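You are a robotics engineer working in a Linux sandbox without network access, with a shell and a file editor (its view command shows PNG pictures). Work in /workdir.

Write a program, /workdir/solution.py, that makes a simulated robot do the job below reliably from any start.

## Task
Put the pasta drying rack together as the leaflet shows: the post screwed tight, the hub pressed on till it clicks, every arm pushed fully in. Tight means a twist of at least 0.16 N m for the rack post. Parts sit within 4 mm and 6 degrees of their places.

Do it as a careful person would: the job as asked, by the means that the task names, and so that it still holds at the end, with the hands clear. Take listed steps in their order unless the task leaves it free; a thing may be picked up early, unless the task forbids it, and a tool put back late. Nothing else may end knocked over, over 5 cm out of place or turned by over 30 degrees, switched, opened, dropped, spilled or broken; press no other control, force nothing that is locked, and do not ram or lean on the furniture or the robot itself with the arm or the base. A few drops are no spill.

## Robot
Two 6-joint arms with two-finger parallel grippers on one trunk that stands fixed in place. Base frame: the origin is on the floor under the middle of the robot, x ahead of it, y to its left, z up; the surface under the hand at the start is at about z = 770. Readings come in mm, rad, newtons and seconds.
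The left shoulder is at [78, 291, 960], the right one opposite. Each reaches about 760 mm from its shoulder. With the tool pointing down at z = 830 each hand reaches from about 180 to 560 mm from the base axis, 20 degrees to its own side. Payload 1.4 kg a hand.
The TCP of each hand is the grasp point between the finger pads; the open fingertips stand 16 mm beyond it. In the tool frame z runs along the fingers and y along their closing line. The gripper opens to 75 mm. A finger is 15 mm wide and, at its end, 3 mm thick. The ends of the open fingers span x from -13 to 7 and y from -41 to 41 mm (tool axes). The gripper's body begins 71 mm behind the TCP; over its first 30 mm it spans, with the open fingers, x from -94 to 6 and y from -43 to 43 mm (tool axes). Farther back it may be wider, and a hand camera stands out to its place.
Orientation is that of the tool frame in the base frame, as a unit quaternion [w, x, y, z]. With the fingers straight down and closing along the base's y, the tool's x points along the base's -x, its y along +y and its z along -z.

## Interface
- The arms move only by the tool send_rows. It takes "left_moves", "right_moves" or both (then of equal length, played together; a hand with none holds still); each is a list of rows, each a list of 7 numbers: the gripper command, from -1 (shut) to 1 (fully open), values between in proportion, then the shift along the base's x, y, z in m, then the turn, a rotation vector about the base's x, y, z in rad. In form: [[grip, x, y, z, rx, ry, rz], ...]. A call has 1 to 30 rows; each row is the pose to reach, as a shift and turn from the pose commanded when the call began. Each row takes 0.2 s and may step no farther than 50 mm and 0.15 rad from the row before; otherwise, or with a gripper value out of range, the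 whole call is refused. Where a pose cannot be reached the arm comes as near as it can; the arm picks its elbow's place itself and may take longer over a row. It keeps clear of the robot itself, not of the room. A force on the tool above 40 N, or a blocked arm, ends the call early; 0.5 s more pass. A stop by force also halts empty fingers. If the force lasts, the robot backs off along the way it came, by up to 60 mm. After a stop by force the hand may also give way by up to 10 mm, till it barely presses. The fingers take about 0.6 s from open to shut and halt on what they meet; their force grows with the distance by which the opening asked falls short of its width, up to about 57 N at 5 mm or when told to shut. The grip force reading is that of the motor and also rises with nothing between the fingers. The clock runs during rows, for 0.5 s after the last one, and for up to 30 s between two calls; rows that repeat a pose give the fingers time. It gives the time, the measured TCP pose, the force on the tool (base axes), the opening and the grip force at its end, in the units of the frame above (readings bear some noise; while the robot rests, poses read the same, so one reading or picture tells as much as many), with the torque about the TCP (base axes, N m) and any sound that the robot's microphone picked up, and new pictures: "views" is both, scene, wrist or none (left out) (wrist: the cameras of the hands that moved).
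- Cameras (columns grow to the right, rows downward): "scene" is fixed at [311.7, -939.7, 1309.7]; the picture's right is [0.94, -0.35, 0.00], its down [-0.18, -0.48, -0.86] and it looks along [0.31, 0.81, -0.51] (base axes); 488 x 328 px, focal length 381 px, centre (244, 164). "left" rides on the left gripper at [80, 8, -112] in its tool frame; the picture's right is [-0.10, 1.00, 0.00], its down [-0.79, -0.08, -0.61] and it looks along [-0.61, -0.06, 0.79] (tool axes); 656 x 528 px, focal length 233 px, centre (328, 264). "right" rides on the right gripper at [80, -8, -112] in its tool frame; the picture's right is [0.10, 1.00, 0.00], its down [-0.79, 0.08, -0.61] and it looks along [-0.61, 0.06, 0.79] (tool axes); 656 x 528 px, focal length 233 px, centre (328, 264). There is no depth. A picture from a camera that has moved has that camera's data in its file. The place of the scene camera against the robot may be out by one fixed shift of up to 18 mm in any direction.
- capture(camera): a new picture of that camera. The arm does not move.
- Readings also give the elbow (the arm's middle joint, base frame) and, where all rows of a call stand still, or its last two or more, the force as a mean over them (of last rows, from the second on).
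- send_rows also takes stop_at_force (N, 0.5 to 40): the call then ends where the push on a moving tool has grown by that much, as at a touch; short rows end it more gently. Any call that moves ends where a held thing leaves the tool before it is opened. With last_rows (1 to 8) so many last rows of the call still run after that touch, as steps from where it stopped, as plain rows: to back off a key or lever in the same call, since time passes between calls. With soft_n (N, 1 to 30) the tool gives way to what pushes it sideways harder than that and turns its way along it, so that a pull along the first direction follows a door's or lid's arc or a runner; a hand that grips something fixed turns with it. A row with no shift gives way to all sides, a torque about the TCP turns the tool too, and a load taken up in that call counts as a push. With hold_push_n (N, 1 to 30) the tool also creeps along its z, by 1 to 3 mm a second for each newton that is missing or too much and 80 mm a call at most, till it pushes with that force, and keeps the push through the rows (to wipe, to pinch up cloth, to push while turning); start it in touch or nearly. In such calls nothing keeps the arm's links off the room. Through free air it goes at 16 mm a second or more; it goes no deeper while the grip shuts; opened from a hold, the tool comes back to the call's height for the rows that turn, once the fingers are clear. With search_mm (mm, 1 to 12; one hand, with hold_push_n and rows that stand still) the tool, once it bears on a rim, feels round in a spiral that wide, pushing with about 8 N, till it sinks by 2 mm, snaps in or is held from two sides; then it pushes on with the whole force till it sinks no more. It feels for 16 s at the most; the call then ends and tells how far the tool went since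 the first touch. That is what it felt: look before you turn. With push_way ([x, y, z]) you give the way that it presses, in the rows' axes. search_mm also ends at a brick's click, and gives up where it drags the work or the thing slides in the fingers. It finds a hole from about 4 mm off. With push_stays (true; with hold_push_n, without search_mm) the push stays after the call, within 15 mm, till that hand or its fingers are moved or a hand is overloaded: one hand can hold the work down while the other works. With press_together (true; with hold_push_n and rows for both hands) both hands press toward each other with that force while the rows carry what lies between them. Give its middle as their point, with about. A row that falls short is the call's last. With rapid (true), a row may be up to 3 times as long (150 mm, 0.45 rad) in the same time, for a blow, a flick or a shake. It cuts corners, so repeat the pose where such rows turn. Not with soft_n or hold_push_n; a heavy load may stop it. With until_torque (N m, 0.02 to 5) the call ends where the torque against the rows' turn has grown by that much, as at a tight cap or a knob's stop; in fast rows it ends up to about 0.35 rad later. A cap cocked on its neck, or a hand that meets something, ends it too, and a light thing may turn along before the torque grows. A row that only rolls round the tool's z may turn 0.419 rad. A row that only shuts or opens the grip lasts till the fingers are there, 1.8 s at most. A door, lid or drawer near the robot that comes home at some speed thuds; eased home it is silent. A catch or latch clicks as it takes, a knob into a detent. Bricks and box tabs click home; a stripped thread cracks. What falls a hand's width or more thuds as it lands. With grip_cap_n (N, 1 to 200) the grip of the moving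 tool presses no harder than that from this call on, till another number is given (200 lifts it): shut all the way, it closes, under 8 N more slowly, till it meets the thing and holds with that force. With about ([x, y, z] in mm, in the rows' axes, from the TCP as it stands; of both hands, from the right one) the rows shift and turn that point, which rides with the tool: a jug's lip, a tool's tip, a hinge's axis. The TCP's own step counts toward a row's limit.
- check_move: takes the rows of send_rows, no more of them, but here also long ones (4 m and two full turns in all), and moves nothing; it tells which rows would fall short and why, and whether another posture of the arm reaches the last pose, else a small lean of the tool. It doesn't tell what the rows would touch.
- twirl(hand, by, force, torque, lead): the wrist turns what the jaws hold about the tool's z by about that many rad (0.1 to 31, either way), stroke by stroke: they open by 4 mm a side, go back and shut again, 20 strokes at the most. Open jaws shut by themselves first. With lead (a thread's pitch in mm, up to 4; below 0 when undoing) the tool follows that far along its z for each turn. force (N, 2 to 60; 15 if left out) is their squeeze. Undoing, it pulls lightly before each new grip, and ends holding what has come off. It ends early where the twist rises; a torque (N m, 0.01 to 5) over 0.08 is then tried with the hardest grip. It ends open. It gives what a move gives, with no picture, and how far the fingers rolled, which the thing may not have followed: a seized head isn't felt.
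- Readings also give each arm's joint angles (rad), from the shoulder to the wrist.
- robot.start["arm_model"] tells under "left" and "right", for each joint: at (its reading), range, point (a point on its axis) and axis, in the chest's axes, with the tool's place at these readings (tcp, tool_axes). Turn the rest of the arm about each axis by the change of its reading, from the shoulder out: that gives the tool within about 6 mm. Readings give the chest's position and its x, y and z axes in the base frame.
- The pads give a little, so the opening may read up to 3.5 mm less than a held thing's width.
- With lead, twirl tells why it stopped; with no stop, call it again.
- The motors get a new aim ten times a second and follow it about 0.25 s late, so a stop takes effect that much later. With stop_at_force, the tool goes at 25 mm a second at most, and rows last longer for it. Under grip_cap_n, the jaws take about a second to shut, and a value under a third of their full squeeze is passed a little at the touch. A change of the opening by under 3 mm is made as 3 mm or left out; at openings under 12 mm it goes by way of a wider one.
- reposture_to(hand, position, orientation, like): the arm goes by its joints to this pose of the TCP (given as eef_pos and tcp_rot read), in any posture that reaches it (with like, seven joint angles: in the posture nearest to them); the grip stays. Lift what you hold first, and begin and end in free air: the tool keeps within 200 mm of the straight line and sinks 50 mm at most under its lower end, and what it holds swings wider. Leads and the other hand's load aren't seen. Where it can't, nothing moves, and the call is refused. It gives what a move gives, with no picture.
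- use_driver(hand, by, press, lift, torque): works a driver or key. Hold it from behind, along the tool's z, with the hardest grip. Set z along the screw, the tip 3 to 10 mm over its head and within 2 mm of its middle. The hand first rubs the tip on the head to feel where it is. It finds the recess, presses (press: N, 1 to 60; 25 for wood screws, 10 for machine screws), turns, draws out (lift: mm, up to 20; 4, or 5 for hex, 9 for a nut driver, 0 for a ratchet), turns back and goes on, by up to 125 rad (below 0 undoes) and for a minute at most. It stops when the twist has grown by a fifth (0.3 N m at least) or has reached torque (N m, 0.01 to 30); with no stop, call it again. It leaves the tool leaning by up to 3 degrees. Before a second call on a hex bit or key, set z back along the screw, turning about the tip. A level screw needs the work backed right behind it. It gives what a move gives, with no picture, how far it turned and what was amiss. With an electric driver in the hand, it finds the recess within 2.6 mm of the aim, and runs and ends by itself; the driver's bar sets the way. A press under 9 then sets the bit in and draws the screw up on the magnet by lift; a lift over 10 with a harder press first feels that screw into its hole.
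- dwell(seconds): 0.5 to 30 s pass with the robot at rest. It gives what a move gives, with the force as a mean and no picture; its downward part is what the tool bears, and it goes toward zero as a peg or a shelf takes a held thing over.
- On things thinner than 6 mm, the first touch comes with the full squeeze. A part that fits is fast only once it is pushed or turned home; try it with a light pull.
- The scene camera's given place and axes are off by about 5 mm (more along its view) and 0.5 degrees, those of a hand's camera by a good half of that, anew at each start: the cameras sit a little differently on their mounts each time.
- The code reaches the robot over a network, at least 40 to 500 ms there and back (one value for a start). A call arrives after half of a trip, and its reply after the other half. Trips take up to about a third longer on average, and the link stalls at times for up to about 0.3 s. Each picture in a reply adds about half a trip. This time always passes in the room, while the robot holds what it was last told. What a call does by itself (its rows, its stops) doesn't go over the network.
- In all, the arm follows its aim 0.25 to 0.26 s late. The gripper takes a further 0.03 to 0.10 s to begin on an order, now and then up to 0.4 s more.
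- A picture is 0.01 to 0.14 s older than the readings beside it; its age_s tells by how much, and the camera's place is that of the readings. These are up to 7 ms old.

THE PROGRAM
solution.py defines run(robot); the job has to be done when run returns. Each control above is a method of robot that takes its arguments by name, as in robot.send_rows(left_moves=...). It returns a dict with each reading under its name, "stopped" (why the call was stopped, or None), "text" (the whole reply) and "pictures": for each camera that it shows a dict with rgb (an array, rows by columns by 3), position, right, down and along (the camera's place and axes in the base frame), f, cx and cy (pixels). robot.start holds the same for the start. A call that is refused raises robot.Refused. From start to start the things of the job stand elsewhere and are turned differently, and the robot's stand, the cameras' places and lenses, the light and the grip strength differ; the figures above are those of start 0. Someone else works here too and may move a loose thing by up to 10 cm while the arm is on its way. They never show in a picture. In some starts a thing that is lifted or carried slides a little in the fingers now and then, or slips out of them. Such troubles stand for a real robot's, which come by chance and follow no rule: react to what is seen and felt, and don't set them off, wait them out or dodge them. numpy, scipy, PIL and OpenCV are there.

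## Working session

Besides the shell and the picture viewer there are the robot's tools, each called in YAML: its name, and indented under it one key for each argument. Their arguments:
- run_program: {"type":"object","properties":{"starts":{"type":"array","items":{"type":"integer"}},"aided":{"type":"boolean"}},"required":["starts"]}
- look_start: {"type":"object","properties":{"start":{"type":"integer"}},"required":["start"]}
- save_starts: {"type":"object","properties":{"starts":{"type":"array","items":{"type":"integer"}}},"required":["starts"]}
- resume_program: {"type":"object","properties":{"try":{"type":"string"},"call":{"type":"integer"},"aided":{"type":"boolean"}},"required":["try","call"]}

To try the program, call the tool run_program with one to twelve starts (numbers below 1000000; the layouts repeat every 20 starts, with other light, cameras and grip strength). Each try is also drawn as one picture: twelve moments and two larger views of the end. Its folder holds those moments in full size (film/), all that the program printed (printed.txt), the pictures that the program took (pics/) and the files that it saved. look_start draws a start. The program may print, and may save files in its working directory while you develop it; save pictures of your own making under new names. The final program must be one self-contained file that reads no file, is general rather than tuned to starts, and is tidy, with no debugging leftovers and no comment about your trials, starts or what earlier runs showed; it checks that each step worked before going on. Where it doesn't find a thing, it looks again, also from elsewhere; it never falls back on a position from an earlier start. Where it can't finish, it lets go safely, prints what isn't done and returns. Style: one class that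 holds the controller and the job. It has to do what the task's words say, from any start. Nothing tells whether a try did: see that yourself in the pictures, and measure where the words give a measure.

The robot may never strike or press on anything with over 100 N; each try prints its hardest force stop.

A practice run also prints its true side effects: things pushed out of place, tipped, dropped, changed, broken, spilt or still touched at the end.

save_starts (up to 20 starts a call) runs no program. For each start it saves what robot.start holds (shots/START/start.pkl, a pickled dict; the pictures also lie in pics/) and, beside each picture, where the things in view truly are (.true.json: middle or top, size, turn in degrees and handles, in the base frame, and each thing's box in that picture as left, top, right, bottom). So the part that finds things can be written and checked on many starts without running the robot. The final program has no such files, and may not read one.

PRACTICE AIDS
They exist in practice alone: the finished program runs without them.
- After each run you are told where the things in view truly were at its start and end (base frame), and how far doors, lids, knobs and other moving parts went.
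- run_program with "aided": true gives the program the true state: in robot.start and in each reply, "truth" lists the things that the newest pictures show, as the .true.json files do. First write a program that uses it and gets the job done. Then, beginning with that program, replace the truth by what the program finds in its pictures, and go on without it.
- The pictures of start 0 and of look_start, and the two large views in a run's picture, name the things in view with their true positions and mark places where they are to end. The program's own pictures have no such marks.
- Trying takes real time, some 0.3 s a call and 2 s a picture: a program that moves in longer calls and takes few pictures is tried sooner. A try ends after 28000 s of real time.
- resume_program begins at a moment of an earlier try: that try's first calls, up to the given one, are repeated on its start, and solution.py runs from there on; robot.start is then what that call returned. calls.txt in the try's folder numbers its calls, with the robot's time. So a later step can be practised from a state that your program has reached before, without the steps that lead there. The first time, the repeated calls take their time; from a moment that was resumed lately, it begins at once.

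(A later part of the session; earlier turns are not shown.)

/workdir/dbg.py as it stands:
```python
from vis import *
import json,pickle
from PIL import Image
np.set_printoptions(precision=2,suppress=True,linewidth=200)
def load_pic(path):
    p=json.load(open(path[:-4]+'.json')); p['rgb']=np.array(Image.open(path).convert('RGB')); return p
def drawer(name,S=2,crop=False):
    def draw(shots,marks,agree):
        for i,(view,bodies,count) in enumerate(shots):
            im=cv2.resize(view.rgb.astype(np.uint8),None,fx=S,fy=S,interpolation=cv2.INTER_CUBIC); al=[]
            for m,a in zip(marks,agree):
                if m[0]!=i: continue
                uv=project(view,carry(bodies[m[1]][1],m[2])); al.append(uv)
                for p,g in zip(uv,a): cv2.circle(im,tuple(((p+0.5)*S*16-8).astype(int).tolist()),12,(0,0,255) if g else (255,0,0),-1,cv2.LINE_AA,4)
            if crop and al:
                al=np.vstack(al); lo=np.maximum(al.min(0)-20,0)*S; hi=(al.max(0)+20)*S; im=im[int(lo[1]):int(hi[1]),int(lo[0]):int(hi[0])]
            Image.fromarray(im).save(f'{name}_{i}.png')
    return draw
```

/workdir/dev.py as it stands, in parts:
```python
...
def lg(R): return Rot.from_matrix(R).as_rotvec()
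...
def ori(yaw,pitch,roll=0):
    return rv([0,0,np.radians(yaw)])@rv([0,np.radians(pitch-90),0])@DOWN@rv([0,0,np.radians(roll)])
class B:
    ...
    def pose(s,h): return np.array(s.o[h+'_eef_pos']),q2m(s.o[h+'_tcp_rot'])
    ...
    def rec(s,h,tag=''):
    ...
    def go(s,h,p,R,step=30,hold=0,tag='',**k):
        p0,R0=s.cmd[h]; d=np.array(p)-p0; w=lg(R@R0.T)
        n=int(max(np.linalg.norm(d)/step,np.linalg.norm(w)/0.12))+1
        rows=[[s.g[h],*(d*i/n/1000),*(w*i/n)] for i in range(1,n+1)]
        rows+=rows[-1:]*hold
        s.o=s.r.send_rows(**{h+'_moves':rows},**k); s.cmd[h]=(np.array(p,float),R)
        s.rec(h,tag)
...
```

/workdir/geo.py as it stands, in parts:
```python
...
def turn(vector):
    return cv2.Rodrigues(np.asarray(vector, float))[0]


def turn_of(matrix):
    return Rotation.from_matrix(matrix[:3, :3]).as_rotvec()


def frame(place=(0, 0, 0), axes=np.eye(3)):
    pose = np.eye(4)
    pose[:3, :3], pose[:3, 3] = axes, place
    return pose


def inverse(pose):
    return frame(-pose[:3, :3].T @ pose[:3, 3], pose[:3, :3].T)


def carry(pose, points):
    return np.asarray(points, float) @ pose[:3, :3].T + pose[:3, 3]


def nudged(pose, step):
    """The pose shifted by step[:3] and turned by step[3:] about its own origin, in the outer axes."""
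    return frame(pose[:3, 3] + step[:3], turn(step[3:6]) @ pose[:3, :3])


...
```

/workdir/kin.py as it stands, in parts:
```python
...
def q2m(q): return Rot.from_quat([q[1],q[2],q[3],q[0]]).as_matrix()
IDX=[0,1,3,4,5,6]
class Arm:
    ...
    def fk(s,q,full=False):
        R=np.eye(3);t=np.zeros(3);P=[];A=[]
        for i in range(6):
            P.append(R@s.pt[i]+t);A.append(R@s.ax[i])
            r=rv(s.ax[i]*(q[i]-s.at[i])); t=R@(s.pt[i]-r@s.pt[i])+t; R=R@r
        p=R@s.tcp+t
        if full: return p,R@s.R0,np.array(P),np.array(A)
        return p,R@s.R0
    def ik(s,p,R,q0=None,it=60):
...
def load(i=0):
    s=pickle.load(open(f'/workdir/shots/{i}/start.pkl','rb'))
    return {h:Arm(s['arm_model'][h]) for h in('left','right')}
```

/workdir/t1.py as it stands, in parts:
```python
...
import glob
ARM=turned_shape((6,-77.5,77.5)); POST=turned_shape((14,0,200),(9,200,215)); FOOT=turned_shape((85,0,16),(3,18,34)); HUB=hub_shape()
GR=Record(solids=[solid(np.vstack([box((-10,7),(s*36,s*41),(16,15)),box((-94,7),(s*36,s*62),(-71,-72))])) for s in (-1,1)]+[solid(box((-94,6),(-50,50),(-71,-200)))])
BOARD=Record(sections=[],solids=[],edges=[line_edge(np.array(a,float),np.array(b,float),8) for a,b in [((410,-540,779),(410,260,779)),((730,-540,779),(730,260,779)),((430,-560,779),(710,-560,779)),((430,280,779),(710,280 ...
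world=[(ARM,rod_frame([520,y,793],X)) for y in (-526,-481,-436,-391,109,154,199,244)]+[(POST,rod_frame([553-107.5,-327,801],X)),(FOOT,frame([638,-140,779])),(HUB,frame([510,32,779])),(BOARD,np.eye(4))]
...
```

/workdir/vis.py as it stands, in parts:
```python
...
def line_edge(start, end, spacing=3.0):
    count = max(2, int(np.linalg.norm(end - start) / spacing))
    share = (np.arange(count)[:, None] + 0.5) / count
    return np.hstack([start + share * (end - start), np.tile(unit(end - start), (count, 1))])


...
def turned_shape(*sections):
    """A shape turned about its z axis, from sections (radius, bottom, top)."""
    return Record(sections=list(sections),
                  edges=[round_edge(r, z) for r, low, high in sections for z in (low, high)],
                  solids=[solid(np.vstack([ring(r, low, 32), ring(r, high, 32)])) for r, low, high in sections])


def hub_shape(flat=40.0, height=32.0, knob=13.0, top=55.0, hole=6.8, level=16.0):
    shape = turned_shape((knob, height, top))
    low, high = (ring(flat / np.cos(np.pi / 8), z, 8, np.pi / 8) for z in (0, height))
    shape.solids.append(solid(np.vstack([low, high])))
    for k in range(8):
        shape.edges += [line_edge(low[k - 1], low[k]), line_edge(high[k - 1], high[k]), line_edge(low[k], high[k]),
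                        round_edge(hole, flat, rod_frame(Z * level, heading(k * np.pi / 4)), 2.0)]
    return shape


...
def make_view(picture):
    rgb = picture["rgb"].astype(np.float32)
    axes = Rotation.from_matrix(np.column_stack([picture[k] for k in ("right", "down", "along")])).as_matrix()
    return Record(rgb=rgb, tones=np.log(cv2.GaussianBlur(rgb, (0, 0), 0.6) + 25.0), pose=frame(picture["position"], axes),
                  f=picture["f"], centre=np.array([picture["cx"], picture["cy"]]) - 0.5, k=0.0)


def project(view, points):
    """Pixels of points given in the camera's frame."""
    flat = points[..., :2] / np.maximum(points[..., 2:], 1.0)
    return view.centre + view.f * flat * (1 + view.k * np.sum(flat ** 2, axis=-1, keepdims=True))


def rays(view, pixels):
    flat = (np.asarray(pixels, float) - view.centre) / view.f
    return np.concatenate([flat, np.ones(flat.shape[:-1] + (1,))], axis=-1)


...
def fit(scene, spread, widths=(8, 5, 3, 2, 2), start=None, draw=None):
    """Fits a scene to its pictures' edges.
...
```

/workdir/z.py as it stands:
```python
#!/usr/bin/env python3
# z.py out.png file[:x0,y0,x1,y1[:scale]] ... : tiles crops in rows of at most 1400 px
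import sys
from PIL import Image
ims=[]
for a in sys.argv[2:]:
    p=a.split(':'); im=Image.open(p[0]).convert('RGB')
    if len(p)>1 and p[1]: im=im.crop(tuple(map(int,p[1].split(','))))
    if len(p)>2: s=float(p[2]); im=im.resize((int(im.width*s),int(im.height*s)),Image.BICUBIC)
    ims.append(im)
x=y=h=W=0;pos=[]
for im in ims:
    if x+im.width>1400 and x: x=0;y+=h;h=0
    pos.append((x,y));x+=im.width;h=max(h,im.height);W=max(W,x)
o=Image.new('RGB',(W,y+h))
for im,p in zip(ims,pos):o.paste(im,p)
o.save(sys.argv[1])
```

View /workdir/tmp/a.png

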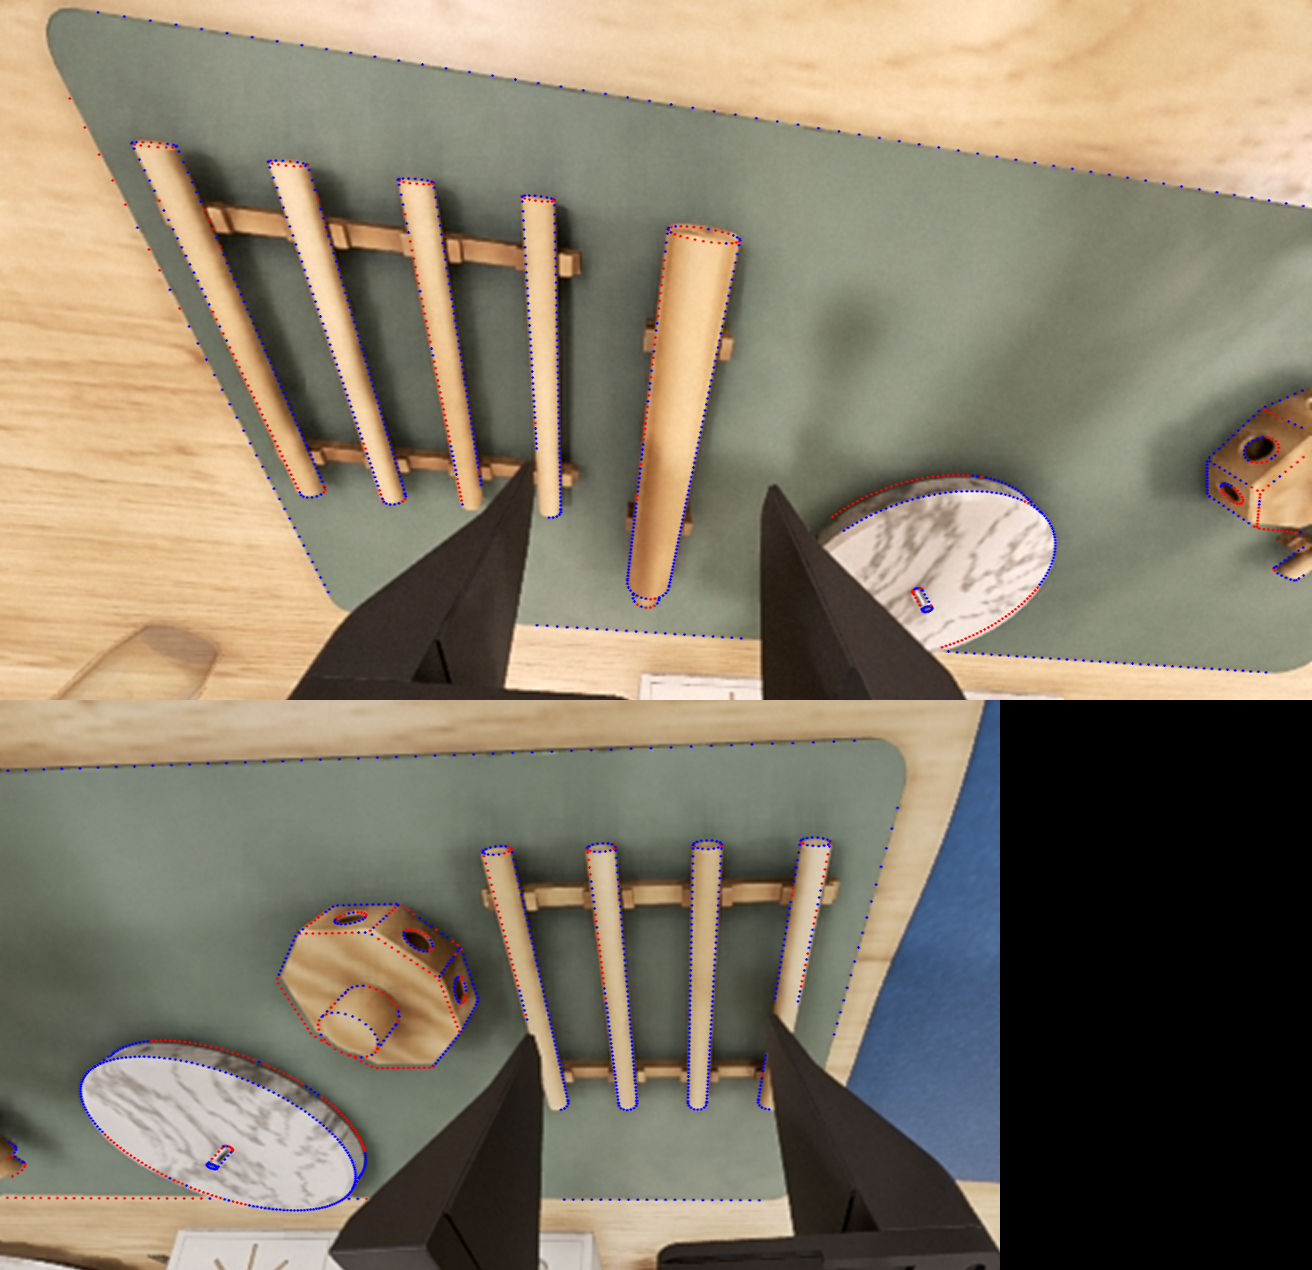

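```bash
cd /workdir; cat > t2.py <<'E'
from t1 import *
import copy,sys
gam=float(sys.argv[1])
V=[]
for i in range(11):
    o=pickle.load(open(f'runs/002_start0/o{i:03d}.pkl','rb'))
    for h in ('left','right'):
        if h not in o['pictures']: continue
        v=make_view(o['pictures'][h]); tool=frame(o[h+'_eef_pos'],q2m(o[h+'_tcp_rot'])); mount=inverse(tool)@v.pose
        v.tones=(cv2.GaussianBlur((v.rgb/255)**gam,(0,0),0.6))*2
        def scene(x):
            c=inverse(nudged(tool,x[:6])@mount)
            return [(v,[(s,c@p) for s,p in world]+[(GR,inverse(mount))],len(world))]
        r=fit(scene,[10,10,10,.06,.06,.06],(20,14,10,8,5,3,2,2))
        V.append((v,nudged(tool,r.x)@mount,mount,h))
import vis
vis.inverse=np.linalg.inv
def S(r,h=1,z=0): return frame([0,0,z],np.diag([r,r,h]))
def only(shape,edges): return Record(sections=[],edges=edges,solids=shape.solids)
oct_=Record(sections=[],edges=[e for k,e in enumerate(HUB.edges[2:]) if k%4!=3],solids=HUB.solids[1:])
holes=Record(sections=[],edges=[e for k,e in enumerate(HUB.edges[2:]) if k%4==3],solids=[])
knob=turned_shape((13,32,55)); disc=turned_shape((85,0,16)); stud=turned_shape((3,18,34)); body=turned_shape((14,0,200)); ten=turned_shape((9,0,15))
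names='fR kR cxR cyR fL kL cxL cyL armR armL postR postL tenR tenL discR discH studR hubR hubH knobR knobH holez boardz boardx boardy'.split()
sp=[3,.01,1,1,3,.01,1,1,.5,1,.5,3,1,3,1,2,.5,1,2,1,2,2,1,1,1]
def scene(x):
    d=dict(zip(names,x)); out=[]; off=x[len(names):len(names)+36].reshape(12,3)
    W=[(ARM,p@S(1+d['armR']/6,1+d['armL']/155)) for s,p in world[:8]]
    P=world[8][1];F=world[9][1];H=world[10][1]
    W=[(s,frame(off[k])@p) for k,(s,p) in enumerate(W)]; P=frame(off[8])@P;F=frame(off[9])@F;H=frame(off[10])@H
    W+=[(body,P@S(1+d['postR']/14,1+d['postL']/200)),(ten,P@S(1+d['tenR']/9,1+d['tenL']/15,200+d['postL'])),(disc,F@S(1+d['discR']/85,1+d['discH']/16)),(stud,F@S(1+d['studR']/3)),
      (oct_,H@S(1+d['hubR']/40,1+d['hubH']/32)),(knob,H@S(1+d['knobR']/13,(23+d['knobH']-d['hubH'])/23,32+d['hubH']-32*(23+d['knobH']-d['hubH'])/23)),
      (BOARD,frame([570,-140,779+d['boardz']]+off[11])@np.diag([1+d['boardx']/160,1+d['boardy']/420,1,1])@frame([-570,140,-779]))]
    for j,(v,T,m,h) in enumerate(V):
        v=copy.copy(v); c=h[0].upper(); v.f+=d['f'+c]; v.k=d['k'+c]; v.centre=v.centre+[d['cx'+c],d['cy'+c]]
        c=inverse(nudged(T,x[len(names)+36+6*j:][:6])); out.append((v,[(s,c@p) for s,p in W]+[(GR,inverse(m))],len(W)))
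    return out
r=fit(scene,sp+[.3]*36+[3,3,3,.02,.02,.02]*len(V),(3,2,2,2),draw=drawer('tmp/g'))
print(gam,r.rms,np.mean(list(r.share.values())),{n:round(float(a),3) for n,a in zip(names,r.x)}); print(r.x[len(names):][:36].reshape(12,3).T)
E
for g in 0.5 1 2.2; do python3 t2.py $g; done
```

```text
0.5 0.3410793931112245 0.8251524783309498 {'fR': 1.11, 'kR': -0.0, 'cxR': 0.276, 'cyR': -0.403, 'fL': 0.434, 'kL': -0.003, 'cxL': 0.893, 'cyL': 0.862, 'armR': 0.201, 'armL': -1.384, 'postR': 0.223, 'postL': -1.57, 'tenR': -0.342, 'tenL': -0.98, 'discR': 0.205, 'discH': -1.242, 'studR': -0.407, 'hubR': 0.212, 'hubH': -5.415, 'knobR': 0.029, 'knobH': -2.563, 'holez': 0.0, 'boardz': -1.312, 'boardx': 0.202, 'boardy': -0.001}
[[-0.08 -0.    0.02 -0.04 -0.07 -0.03 -0.05 -0.03  0.    0.36  0.21 -0.23]
 [ 0.02  0.04 -0.07 -0.02  0.02 -0.08 -0.07  0.08  0.08 -0.05  0.01 -0.02]
 [ 0.02  0.02 -0.1  -0.02 -0.09 -0.02 -0.07 -0.07 -0.5   0.58  0.28 -0.12]]
1.0 0.34818721939624675 0.8506858472276595 {'fR': 0.725, 'kR': -0.0, 'cxR': 0.453, 'cyR': -0.275, 'fL': -0.392, 'kL': -0.002, 'cxL': 0.681, 'cyL': 0.53, 'armR': 0.035, 'armL': -1.71, 'postR': 0.088, 'postL': -1.867, 'tenR': -0.897, 'tenL': -0.636, 'discR': 0.224, 'discH': -0.97, 'studR': -0.482, 'hubR': 0.167, 'hubH': -5.641, 'knobR': 0.101, 'knobH': -2.801, 'holez': 0.0, 'boardz': -1.43, 'boardx': 0.384, 'boardy': 0.112}
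[[-0.12  0.02  0.01 -0.03 -0.04 -0.01  0.   -0.04  0.06  0.29  0.05 -0.19]
 [-0.01  0.04 -0.02  0.02  0.01 -0.1  -0.07  0.15  0.04 -0.12  0.08 -0.05]
 [-0.16 -0.01  0.01 -0.06 -0.08 -0.03 -0.09 -0.12 -0.23  0.45  0.4  -0.13]]
2.2 0.37010810528493604 0.7460633981003506 {'fR': 0.387, 'kR': 0.0, 'cxR': 0.166, 'cyR': -0.102, 'fL': -0.756, 'kL': 0.0, 'cxL': 1.238, 'cyL': -0.157, 'armR': -0.246, 'armL': -1.247, 'postR': -0.126, 'postL': -1.919, 'tenR': -0.607, 'tenL': -1.297, 'discR': 0.14, 'discH': -0.863, 'studR': -0.35, 'hubR': -0.1, 'hubH': -5.998, 'knobR': 0.081, 'knobH': -2.83, 'holez': 0.0, 'boardz': -1.473, 'boardx': 0.514, 'boardy': 0.576}
[[-0.03 -0.03 -0.03 -0.03  0.02 -0.03 -0.07  0.03  0.05  0.23  0.12 -0.2 ]
 [-0.04 -0.1  -0.02  0.02  0.01 -0.28 -0.32  0.25  0.08 -0.06  0.25  0.18]
 [-0.17 -0.25  0.14  0.45 -0.14  0.   -0.04 -0.13 -0.23  0.21  0.3  -0.13]]
```

```bash
cd /workdir; cat > solution.py <<'E'
import sys; sys.path.insert(0,'/workdir')
from dev import *
def run(robot):
    b=B(robot); h='right'; a=Arm(robot.start['arm_model'][h],robot.start['chest position'])
    p=np.array([520,-300,930.]);R=ori(0,65)
    q0,e=a.ik(p,R); print(e,q0)
    qq=Rot.from_matrix(R).as_quat()
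    b.o=robot.reposture_to(hand=h,position=list(p),orientation=[qq[3],*qq[:3]]); b.cmd[h]=(p,R); b.rec(h); print(b.o['text'])
    def to(d,**k):
        b.go(h,*a.fk(q0+np.radians(d)),**k)
    for d in list(np.arange(0.5,4.1,0.5))+list(np.arange(3.5,-4.1,-0.5))+list(np.arange(-3.5,0.1,0.5)):
        to(np.full(6,d),views='wrist' if d==round(d) else 'none')
    b.o=robot.dwell(seconds=10); b.rec(h,'dwell')
    # decaying dither
    for trial in range(3):
        to(np.full(6,5.*(-1)**trial))
        p0,R0=b.cmd[h]; rows=[]
        for k,amp in enumerate([2.5,2.2,1.9,1.6,1.3,1.0,0.7,0.4,0]):
            pp,RR=a.fk(q0+np.radians(amp*(-1)**k*np.array([.6,1,1,1.2,.6,.6])))
            rows+=[[1,*((pp-p0)/1000),*lg(RR@R0.T)]]*2
        b.o=robot.send_rows(right_moves=rows,rapid=True,views='wrist'); b.cmd[h]=(p,R); b.rec(h,'dither')
E
cat > an2.py <<'E'
from t1 import *
from kin import *
import sys,os
np.set_printoptions(precision=2,suppress=True,linewidth=200)
D=sys.argv[1];L=pickle.load(open(D+'/log.pkl','rb')); A=load(int(D.split('start')[1]))
for i,o in enumerate(L):
    h=o['hand'];a=A[h];q=np.array(o[h+'_joint angles'])[IDX]
    qc,e=a.ik(*o['cmd'][h],q)
    if i==0:q0=qc
    s=f'{i:2d} cmd {np.degrees(qc-q0)[0]:5.1f} q {np.degrees(q-q0)}'
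    if os.path.exists(f'{D}/o{i:03d}.pkl'):
        o=pickle.load(open(f'{D}/o{i:03d}.pkl','rb'))
        v=make_view(o['pictures'][h]); tool=frame(o[h+'_eef_pos'],q2m(o[h+'_tcp_rot'])); 
        try: mount
        except: mount=inverse(tool)@v.pose
        tool=v.pose@inverse(mount)
        def scene(x):
            c=inverse(nudged(tool,x[:6])@mount)
            return [(v,[(s,c@p) for s,p in world]+[(GR,inverse(mount))],len(world))]
        r=fit(scene,[10,10,10,.06,.06,.06],(20,14,10,8,5,3,2,2)); T=nudged(tool,r.x)
        qt,e=a.ik(T[:3,3],T[:3,:3],q)
        s+=f' true-read {np.degrees(qt-q)} {r.x[:3]} {np.mean(list(r.share.values())):.2f}'
    print(s)
E
sed -i 's/tones=np.log(cv2.GaussianBlur(rgb, (0, 0), 0.6) + 25.0)/tones=cv2.GaussianBlur(rgb, (0, 0), 0.6) \/ 128/; s/height=32.0, knob=13.0, top=55.0, hole=6.8, level=16.0/height=26.0, knob=13.0, top=52.0, hole=6.8, level=13.0/' vis.py
sed -i 's/ARM=turned_shape((6,-77.5,77.5)); POST=turned_shape((14,0,200),(9,200,215)); FOOT=turned_shape((85,0,16),(3,18,34))/ARM=turned_shape((6,-76.7,76.7)); POST=turned_shape((14,0,198.3),(8.3,198.3,213)); FOOT=turned_shape((85,0,15.3),(2.7,18,34))/; s/,779),(\([0-9]*\),\([-0-9]*\),779)/,777.7),(\1,\2,777.7)/g' t1.py
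```

```text
(no output)
```

run_program:
  starts: [0]

```text
start 0: the program ran to its end; ended at 64 s after 40 calls; force stops 0; side effects: none; picture: runs/004_start0/film.png
truly, at the start (base frame, mm): rack arm middle [520.0, 109.0, 793.0], turned -90.0 degrees; rack arm middle [520.0, -391.0, 793.0], turned -90.0 degrees; rack arm middle [520.0, 154.0, 793.0], turned -90.0 degrees; rack arm middle [520.0, -436.0, 793.0], turned -90.0 degrees; rack arm middle [520.0, 199.0, 793.0], turned -90.0 degrees; rack arm middle [520.0, -481.0, 793.0], turned -90.0 degrees; rack arm middle [520.0, 244.0, 793.0], turned -90.0 degrees; rack arm middle [520.0, -526.0, 793.0], turned -90.0 degrees; rack post middle [553.0, -327.0, 801.0], turned -90.0 degrees; rack hub middle [510.0, 32.0, 806.0], turned -90.0 degrees
truly, at the end (base frame, mm): rack arm middle [520.0, 109.0, 793.0], turned -90.0 degrees; rack arm middle [520.0, -391.0, 793.0], turned -90.0 degrees; rack arm middle [520.0, 154.0, 793.0], turned -90.0 degrees; rack arm middle [520.0, -436.0, 793.0], turned -90.0 degrees; rack arm middle [520.0, 199.0, 793.0], turned -90.0 degrees; rack arm middle [520.0, -481.0, 793.0], turned -90.0 degrees; rack arm middle [520.0, 244.0, 793.0], turned -90.0 degrees; rack arm middle [520.0, -526.0, 793.0], turned -90.0 degrees; rack post middle [553.0, -327.0, 801.0], turned -90.0 degrees; rack hub middle [510.0, 32.0, 806.0], turned -90.0 degrees; green work board middle [570.0, -140.0, 783.0], turned -90.0 degrees; pasta rack foot middle [638.0, -140.0, 796.0], turned -90.0 degrees; pasta rack leaflet middle [892.0, -106.0, 903.0], turned -90.0 degrees; fork middle [945.0, -380.0, 773.0], turned -177.0 degrees
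535.6 -317.2  951.7] err [ -9.2    1.78 -23.68] [-0.01  4.31 -0.75] F [0.2, 0.6, -2.1] [-0.02, 0.09, -0.06] gap 74.9 None []
23  r t 25.6 p [ 539.5 -320.2  960.1] err [ -8.85   2.17 -23.36] [-0.02  4.21 -0.6 ] F [-0.2, 0.7, -3.2] [0.01, 0.09, -0.1] gap 74.9 None []
24  r t 26.6 p [ 543.9 -323.6  967.4] err [ -7.81   2.21 -24.27] [ 0.03  4.19 -0.92] F [-0.7, 1.2, -3.1] [-0.01, 0.09, -0.05] gap 74.9 None []
25  r t 27.7 p [ 545.7 -323.1  970.3] err [ -2.65  -0.73 -13.16] [-0.06  2.03 -0.4 ] F [3.7, 0.1, 0.4] [-0.01, 0.08, -0.02] gap 74.9 None []
26  r t 28.7 p [ 545.6 -321.3  969.9] err [ 0.8  -2.32 -5.48] [-0.06  0.5  -0.09] F [3.1, -1.1, 0.7] [-0.04, 0.01, 0.07] gap 74.9 None []
27  r t 29.8 p [ 545.6 -317.8  969.6] err [ 4.53 -2.15  2.16] [-0.01 -0.89  0.57] F [0.5, -0.7, 0.0] [0.01, -0.05, 0.07] gap 74.9 None []
28  r t 30.7 p [ 545.4 -313.2  969.3] err [ 8.22 -0.82  9.65] [ 0.02 -2.31  0.62] F [2.6, -0.5, 1.9] [-0.04, -0.05, 0.07] gap 74.9 None []
29  r t 31.8 p [ 540.9 -310.5  965.2] err [ 7.78 -1.32 13.19] [ 0.26 -2.52  0.84] F [0.2, -0.9, 1.2] [-0.02, -0.06, 0.05] gap 74.9 None []
30  r t 32.8 p [ 537.9 -307.5  961.4] err [ 9.01 -1.45 16.88] [ 0.51 -3.42  0.69] F [0.5, -0.4, 2.1] [0.0, -0.1, 0.07] gap 74.9 None []
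31  r t 33.9 p [ 532.9 -304.6  953.4] err [ 8.39 -1.62 16.22] [ 0.49 -3.29  0.81] F [-0.3, -0.1, 2.1] [0.0, -0.08, 0.06] gap 74.9 None []
32  r t 34.9 p [ 528.4 -301.5  946.3] err [ 8.42 -1.5  16.31] [ 0.46 -3.37  0.57] F [-0.2, -0.8, 2.0] [0.03, -0.09, 0.05] gap 74.9 None []
33 dwell r t 45.7 p [ 525.7 -301.   942. ] err [ 5.72 -1.   12.01] [ 0.46 -2.4   0.57] F [-2.4, 0.0, 0.1] [0.03, -0.07, 0.05] gap 74.9 None []
34  r t 47.1 p [ 476.5 -273.   878.7] err [ 8.75  2.06 11.46] [ 1.25 -2.56  0.99] F [1.1, -0.5, 1.5] [0.03, -0.04, 0.07] gap 74.9 None []
35 dither r t 51.5 p [ 518.  -299.9  922.1] err [-2.   0.1 -7.9] [-0.09  1.1  -0.14] F [0.9, 0.9, -0.5] [0.02, -0.01, -0.02] gap 74.9 None []
36  r t 53.1 p [ 549.5 -332.5  986.7] err [ -8.38   0.32 -21.81] [-0.14  3.89 -1.46] F [-0.3, 0.9, -3.3] [0.02, 0.1, -0.05] gap 74.9 None []
37 dither r t 57.5 p [ 520.3 -302.2  926.9] err [ 0.3 -2.2 -3.1] [-0.05  0.29  0.22] F [1.9, -0.9, 0.7] [0.02, -0.01, 0.03] gap 74.9 None []
38  r t 59.0 p [ 477.8 -273.2  876.8] err [10.05  1.86  9.56] [ 1.22 -2.31  1.32] F [0.4, -0.4, 1.6] [0.03, -0.07, 0.06] gap 74.9 None []
39 dither r t 63.4 p [ 518.2 -299.   927.7] err [-1.8  1.  -2.3] [-0.05  0.29  0.22] F [-0.2, -0.9, 0.3] [0.0, 0.0, -0.03] gap 74.9 None []
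```

```bash
cd /workdir; ls runs; python3 an2.py runs/004_start0
```

```text
002_start0
003_start0
004_start0
 0 cmd   0.0 q [ 0.68 -0.54  1.41  2.72 -0.22 -2.98]
 1 cmd   0.5 q [ 0.51 -0.54  0.9   1.   -0.22 -0.41]
 2 cmd   1.0 q [ 0.68 -0.42  1.01  1.    0.13  0.11] true-read [-0.59 -2.1   2.91 -2.04 -1.51 -0.21] [-3.92 -0.18  1.71] 0.91
 3 cmd   1.5 q [1.2  0.44 0.9  1.11 0.93 0.91]
 4 cmd   2.0 q [1.48 0.78 1.01 1.23 1.1  1.08] true-read [-0.58 -2.25  2.95 -2.23 -1.5  -0.16] [-3.03 -0.92  2.74] 0.90
 5 cmd   2.5 q [2.28 0.95 2.04 1.4  1.9  2.  ]
 6 cmd   3.0 q [2.69 1.64 2.1  2.2  2.3  2.17] true-read [-0.74 -2.1   2.82 -2.26 -1.61 -0.12] [-2.25 -1.59  2.2 ] 0.90
 7 cmd   3.5 q [3.32 1.99 3.13 2.32 2.82 2.69]
 8 cmd   4.0 q [3.6  2.67 3.25 2.89 3.22 3.32] true-read [-0.65 -2.13  2.81 -2.3  -1.46 -0.18] [-2.18 -0.64  2.57] 0.89
 9 cmd   3.5 q [3.37 2.79 3.25 3.23 3.22 3.2 ]
10 cmd   3.0 q [3.32 2.79 3.25 3.12 3.11 3.2 ] true-read [-0.25 -1.99  2.82 -2.07 -1.27 -0.03] [-3.42  2.02  0.88] 0.89
11 cmd   2.5 q [2.8  2.79 3.13 3.12 2.99 3.09]
12 cmd   2.0 q [2.51 2.67 3.13 2.6  2.88 2.8 ] true-read [-0.18 -1.88  2.91 -2.02 -1.12 -0.  ] [-3.78  1.8   0.7 ] 0.87
13 cmd   1.5 q [2.   2.67 2.5  2.55 2.59 2.4 ]
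14 cmd   1.0 q [1.37 2.67 2.5  1.63 1.9  1.71] true-read [-0.08 -1.92  2.92 -1.88 -1.16  0.17] [-4.64  2.78  0.17] 0.90
15 cmd   0.5 q [0.97 2.39 2.04 1.23 1.5  1.2 ]
16 cmd   0.0 q [0.51 2.04 1.01 1.   0.99 0.8 ] true-read [-0.16 -1.85  3.21 -1.98 -1.13  0.11] [-5.21  2.44 -1.39] 0.91
17 cmd  -0.5 q [-0.18  1.58  0.09  0.83  0.3  -0.01]
18 cmd  -1.0 q [-0.69  1.07 -0.08  0.14 -0.27 -0.18] true-read [-0.29 -1.85  3.08 -1.86 -1.23  0.13] [-4.99  1.74 -0.51] 0.92
19 cmd  -1.5 q [-1.1   0.55 -0.65 -0.37 -0.5  -0.81]
20 cmd  -2.0 q [-1.73 -0.13 -1.05 -0.66 -1.19 -1.32] true-read [-0.04 -1.81  3.18 -1.94 -1.2   0.12] [-5.47  2.95 -1.27] 0.94
21 cmd  -2.5 q [-2.13 -0.54 -1.39 -1.29 -1.48 -1.72]
22 cmd  -3.0 q [-2.7  -1.05 -1.97 -1.69 -2.28 -2.18] true-read [-0.13 -1.92  3.38 -1.88 -1.22  0.05] [-6.36  2.48 -1.83] 0.93
23 cmd  -3.5 q [-3.1  -1.74 -2.48 -2.21 -2.68 -2.81]
24 cmd  -4.0 q [-3.5  -2.14 -2.88 -2.9  -2.91 -2.98] true-read [-0.2  -1.92  3.4  -1.95 -1.3   0.  ] [-6.08  2.67 -1.49] 0.93
25 cmd  -3.5 q [-3.5  -2.31 -3.06 -3.18 -3.08 -3.33]
26 cmd  -3.0 q [-3.33 -2.25 -3.06 -3.07 -3.02 -3.21] true-read [-0.57 -2.08  3.14 -2.12 -1.44 -0.13] [-4.75 -1.02  1.36] 0.94
27 cmd  -2.5 q [-2.81 -2.25 -3.06 -3.07 -3.02 -3.21]
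28 cmd  -2.0 q [-2.18 -2.25 -3.   -3.07 -2.51 -2.58] true-read [-0.85 -2.04  3.01 -2.04 -1.65 -0.31] [-4.14 -2.36  2.01] 0.94
29 cmd  -1.5 q [-1.9  -2.14 -2.6  -2.27 -2.39 -2.3 ]
30 cmd  -1.0 q [-1.5  -2.14 -2.08 -2.09 -1.99 -1.72] true-read [-0.65 -2.14  2.81 -2.1  -1.51 -0.21] [-3.16 -1.57  3.79] 0.95
31 cmd  -0.5 q [-0.98 -1.85 -1.17 -1.69 -1.48 -1.38]
32 cmd   0.0 q [-0.41 -1.57 -0.59 -1.29 -0.9  -0.69] true-read [-0.68 -2.04  2.77 -2.16 -1.45 -0.21] [-2.26 -1.42  3.76] 0.95
33 cmd   0.0 q [-0.29 -1.17 -0.48 -0.78 -0.79 -0.58]
34 cmd   5.0 q [4.81 3.65 4.45 4.04 3.68 4.01]
35 cmd   0.0 q [ 0.11  0.78  0.32 -0.09  0.18  0.17] true-read [-0.33 -1.98  3.07 -2.06 -1.3  -0.05] [-4.08  1.3   0.85] 0.90
36 cmd  -5.0 q [-4.71 -3.74 -3.46 -3.98 -3.6  -4.02]
37 cmd  -0.0 q [-0.29  0.44 -0.08 -0.09 -0.1  -0.52] true-read [-0.53 -1.99  3.03 -2.06 -1.41 -0.03] [-3.95 -0.36  1.19] 0.94
38 cmd   5.0 q [4.81 4.33 3.82 4.32 3.68 3.72]
39 cmd  -0.0 q [ 0.17 -0.13  0.61 -0.26  0.13 -0.12] true-read [-0.5  -2.    3.01 -2.06 -1.45 -0.1 ] [-3.8  -0.22  1.35] 0.92
```

```bash
cd /workdir; python3 -c "
from dbg import *
from kin import q2m
for h in ('left','right'):
    M=[]
    for i in range(20):
        o=pickle.load(open(f'shots/{i}/start.pkl','rb')); v=make_view(o['pictures'][h]); tool=frame(o[h+'_eef_pos'],q2m(o[h+'_tcp_rot'])); m=inverse(tool)@v.pose
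        M.append(np.r_[m[:3,3],turn_of(m)/DEG,v.f])
    M=np.array(M);print(M.mean(0),M.std(0))
ims=[np.array(Image.open(f'shots/{i}/pics/000_right.png').convert('RGB')).astype(float) for i in range(20)]
Image.fromarray((255*(np.mean(ims,0)/255)**0.6).astype(np.uint8)).save('tmp/mean.png')
a=np.array(Image.open('runs/002_start0/pics/007_right.png').convert('RGB'))
Image.fromarray((255*(a/255)**0.6).astype(np.uint8)).save('tmp/one.png')
"; ./z.py tmp/a.png tmp/mean.png:120,210,520,480:2.4 tmp/one.png:120,210,520,480:2.4
```

```text
[  80.05    7.98 -111.44  -28.43  -31.39   91.76  233.2 ] [0.39 0.26 0.16 0.06 0.08 0.06 0.  ]
[  80.09   -7.67 -111.4   -30.56  -27.74   81.11  233.2 ] [0.46 0.31 0.19 0.07 0.07 0.07 0.  ]
```

View /workdir/tmp/a.png

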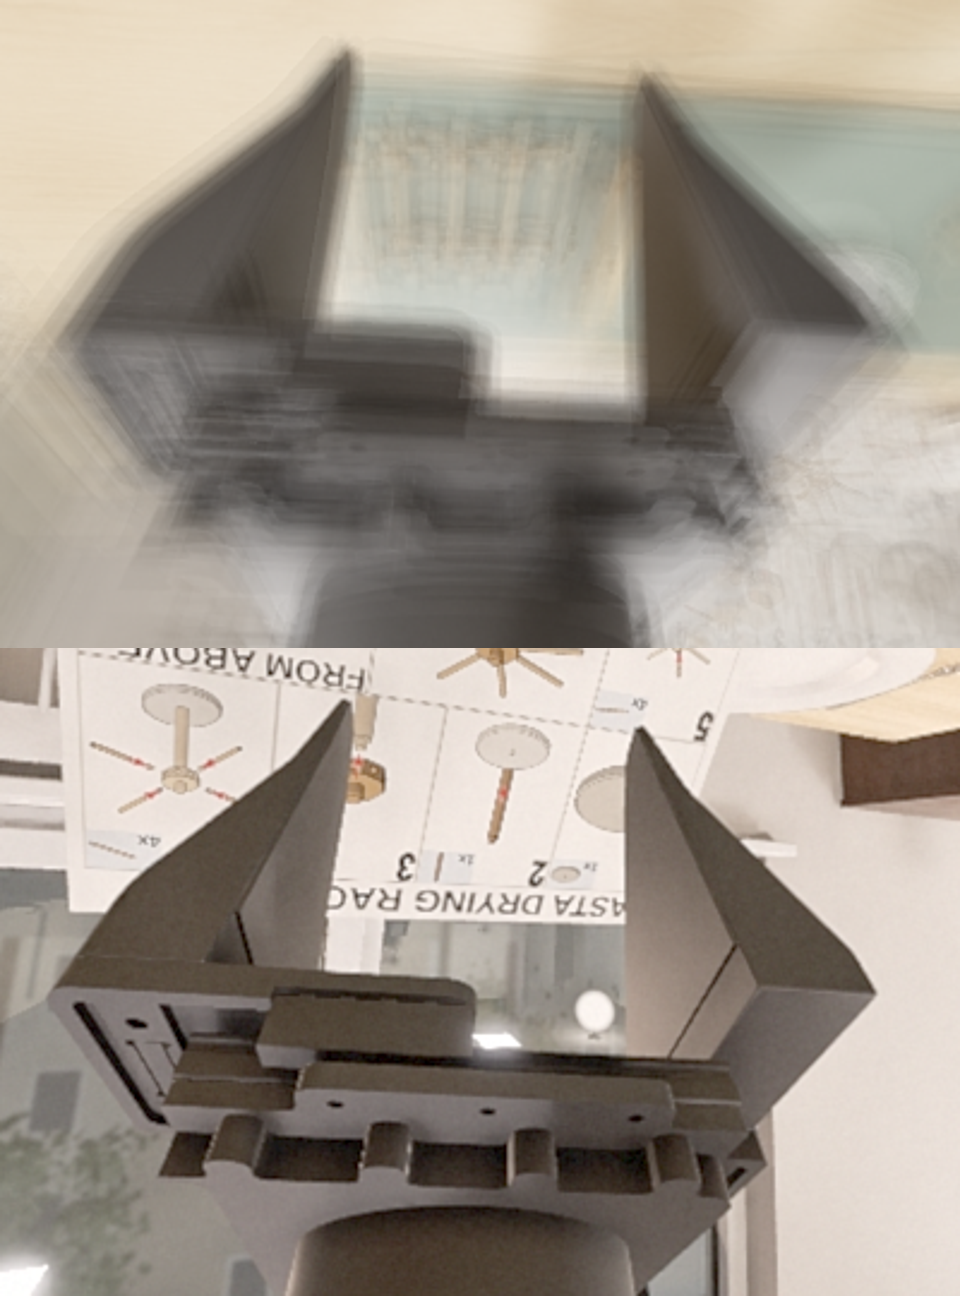

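```bash
cd /workdir; cat > t3.py <<'E'
from dbg import *
from kin import q2m
from scipy.optimize import least_squares
MOUNT={'left':frame([80,7.85,-111.4],turn(np.array([-28.43,-31.39,91.76])*DEG)),'right':frame([80,-7.85,-111.4],turn(np.array([-30.56,-27.74,81.11])*DEG))}
V=[]
for i in range(20):
    o=pickle.load(open(f'shots/{i}/start.pkl','rb'))
    for h in ('right','left'): V.append((make_view(o['pictures'][h]),h))
v=V[0][0]; c=inverse(MOUNT['right'])
pts=[]
for a,b in [((264.2,231.7),(385.8,244.2)),((245,256.7),(405.4,271.3)),((176.3,307.5),(473.3,335.8))]:
    r=least_squares(lambda p:np.r_[project(v,carry(c,p*[1,-1,1]))-a,project(v,carry(c,p))-b],[6,40,0]); print(r.x,r.fun); pts.append(r.x)
def onplane(px,axis,val):
    d=MOUNT['right'][:3,:3]@rays(v,px);e=MOUNT['right'][:3,3];return e+d*(val-e[axis])/d[axis]
for px in [(264.2,231.7),(245,256.7),(176.3,307.5),(140.8,355.4),(385.8,244.2),(405.4,271.3),(473.3,335.8),(484.2,353.3)]: print('x=6',onplane(px,0,6.5))
for px,s in [((266.7,235),-1),((265.4,269),-1),((254,342),-1),((381.3,260.8),1),((381.3,379.6),1),((433,353),1),((426,333),1),((218,320),-1)]: print('y',onplane(px,1,s*37.5))
E
python3 t3.py
```

```text
[-12.9   46.49  40.66] [-0.09  1.13  0.1  -1.16]
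[-4.64 47.84 -2.2 ] [-0.08  1.08  0.09 -1.13]
[ 10.73  55.14 -56.53] [-0.29  4.67  0.31 -5.04]
x=6 [  6.5  -38.64  10.2 ]
x=6 [  6.5  -42.78 -15.67]
x=6 [  6.5  -59.02 -50.95]
x=6 [  6.5  -59.97 -70.92]
x=6 [ 6.5  34.81  7.56]
x=6 [  6.5   40.2  -17.53]
x=6 [  6.5   57.57 -55.66]
x=6 [  6.5   57.9  -63.23]
y [  3.82 -37.5   11.04]
y [-15.06 -37.5    1.47]
y [-37.43 -37.5  -35.54]
y [-10.97  37.5   14.22]
y [-55.63  37.5  -44.05]
y [  7.04  37.5  -64.64]
y [  7.57  37.5  -56.51]
y [ 15.61 -37.5  -62.49]
```

```bash
cd /workdir; cat > t4.py <<'E'
from dbg import *
MOUNT={'left':frame([80,7.85,-111.4],turn(np.array([-28.43,-31.39,91.76])*DEG)),'right':frame([80,-7.85,-111.4],turn(np.array([-30.56,-27.74,81.11])*DEG))}
V=[]
for i in range(20):
    o=pickle.load(open(f'shots/{i}/start.pkl','rb'))
    for h in ('right','left'): V.append((make_view(o['pictures'][h]),h))
P=np.array([(6,40.5,14),(6.5,41.5,-16),(6.5,58,-53),(6.5,59,-67),(4,37.5,15),(-13,37.5,10),(-45,37.5,-37)],float)
SEG=[(0,1),(1,2),(2,3),(4,5),(5,6)]
def shape(P): return Record(sections=[],solids=[],edges=[line_edge(P[a]*[1,s,1],P[b]*[1,s,1],1.5) for a,b in SEG for s in(-1,1)])
from scipy.optimize import least_squares
E=np.zeros((40,6)); SP=np.array([2,2,2,.006,.006,.006])
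for it in range(4):
    M=[]
    for j,(v,h) in enumerate(V):
        S=shape(P); keep={}
        def draw(shots,marks,agree): keep['m']=marks[0]
        r=fit(lambda x:[(v,[(S,inverse(nudged(MOUNT[h],x)))],1)],SP,(14,10,7,5,3,2) if it<2 else (3,2,2),start=None if it<2 else E[j],draw=draw); E[j]=r.x
        m=keep['m']; pts=m[2]; best=np.full(len(pts),1e9); sid=np.zeros(len(pts),int); tt=np.zeros(len(pts)); pa=pts.copy(); pa[:,1]=abs(pa[:,1])
        for k,(a,b) in enumerate(SEG):
            t=np.clip((pa-P[a])@(P[b]-P[a])/np.sum((P[b]-P[a])**2),0,1); d=np.linalg.norm(pa-P[a]-t[:,None]*(P[b]-P[a]),axis=1); w=d<best; best[w]=d[w]; sid[w]=k; tt[w]=t[w]
        M.append((sid,tt,np.sign(pts[:,1]),m[3],m[4],m[5],r.share[(0,0)]))
    P0=P.copy(); SG=np.array(SEG)
    def res(x):
        Q=x[:21].reshape(7,3); e=x[21:].reshape(40,6); out=[]
        for j,(v,h) in enumerate(V):
            sid,tt,sg,found,n,cl,_=M[j]; p=Q[SG[sid,0]]*(1-tt[:,None])+Q[SG[sid,1]]*tt[:,None]; p[:,1]*=sg
            m=np.sum((project(v,carry(inverse(nudged(MOUNT[h],e[j]*SP)),p))-found)*n,1); out.append(cl*m/np.sqrt(1+(m/0.7)**2)/1.0)
        return np.r_[np.concatenate(out),e.ravel(),(Q-P0).ravel()/4,(Q[4:,1]-37.5)*10,(Q[:4,0]-6.5)*1]
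    r=least_squares(res,np.r_[P.ravel(),(E/SP).ravel()],max_nfev=8); P=r.x[:21].reshape(7,3); E=r.x[21:].reshape(40,6)*SP
    print(it,np.mean([m[6] for m in M]),np.min([m[6] for m in M])); print(P.round(1).tolist()); print(E.mean(0)*[1,1,1,57,57,57],E.std(0)*[1,1,1,57,57,57])
print(E[:6]*[1,1,1,57,57,57])
v,h=V[0];r=fit(lambda x:[(v,[(shape(P),inverse(nudged(MOUNT[h],x)))],1)],SP,(14,10,7,5,3,2),draw=drawer('tmp/g',3,True)); print(r)
E
python3 t4.py
```

```text
0 0.7376201923076924 0.30288461538461536
[[6.5, 38.9, 14.7], [7.8, 43.0, -14.6], [9.3, 57.8, -53.8], [7.6, 59.2, -67.9], [4.4, 37.5, 14.7], [-9.3, 37.4, 11.8], [-45.3, 37.7, -41.0]]
[-0.58 -0.07  0.01 -0.05 -0.02 -0.02] [2.08 1.46 2.35 0.17 0.13 0.16]
1 0.937617924528302 0.9150943396226415
[[6.8, 38.8, 15.0], [8.1, 43.4, -15.8], [9.7, 57.7, -54.3], [7.5, 59.3, -70.0], [5.0, 37.5, 14.8], [-8.5, 37.4, 12.3], [-45.2, 37.7, -41.2]]
[-0.62 -0.04  0.02 -0.05 -0.02 -0.01] [2.13 1.54 2.51 0.2  0.16 0.18]
2 0.9363532110091743 0.9174311926605505
[[6.8, 38.8, 15.3], [8.1, 43.5, -15.9], [9.9, 57.6, -54.5], [7.2, 59.5, -71.7], [5.4, 37.5, 14.6], [-8.2, 37.4, 12.7], [-44.8, 37.7, -40.8]]
[-0.59 -0.04  0.01 -0.05 -0.02 -0.01] [2.14 1.55 2.52 0.2  0.16 0.17]
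3 0.9336711711711712 0.9144144144144144
[[6.8, 38.8, 15.6], [8.1, 43.5, -16.0], [9.9, 57.6, -54.4], [6.8, 59.8, -72.7], [5.7, 37.5, 14.4], [-7.9, 37.4, 13.0], [-44.4, 37.7, -40.2]]
[-0.57 -0.03  0.   -0.04 -0.02 -0.01] [2.14 1.56 2.51 0.21 0.16 0.17]
[[ 1.87  1.42 -1.22  0.21  0.04 -0.34]
 [ 2.37  1.66 -2.23 -0.05  0.01 -0.01]
 [ 1.19 -0.82 -2.49 -0.03 -0.13 -0.01]
 [-0.84 -0.55  0.94  0.05  0.02  0.04]
 [-2.06  1.16  2.58  0.14 -0.03 -0.17]
 [-2.42 -1.75  1.   -0.2  -0.19  0.16]]
namespace(x=array([ 1.81,  1.43, -1.17,  0.  ,  0.  , -0.01]), spread=array([0.27, 0.65, 0.4 , 0.  , 0.  , 0.  ]), rms=0.22266060245755484, good={(0, 0): 208}, share={(0, 0): 0.9285714285714286})
```

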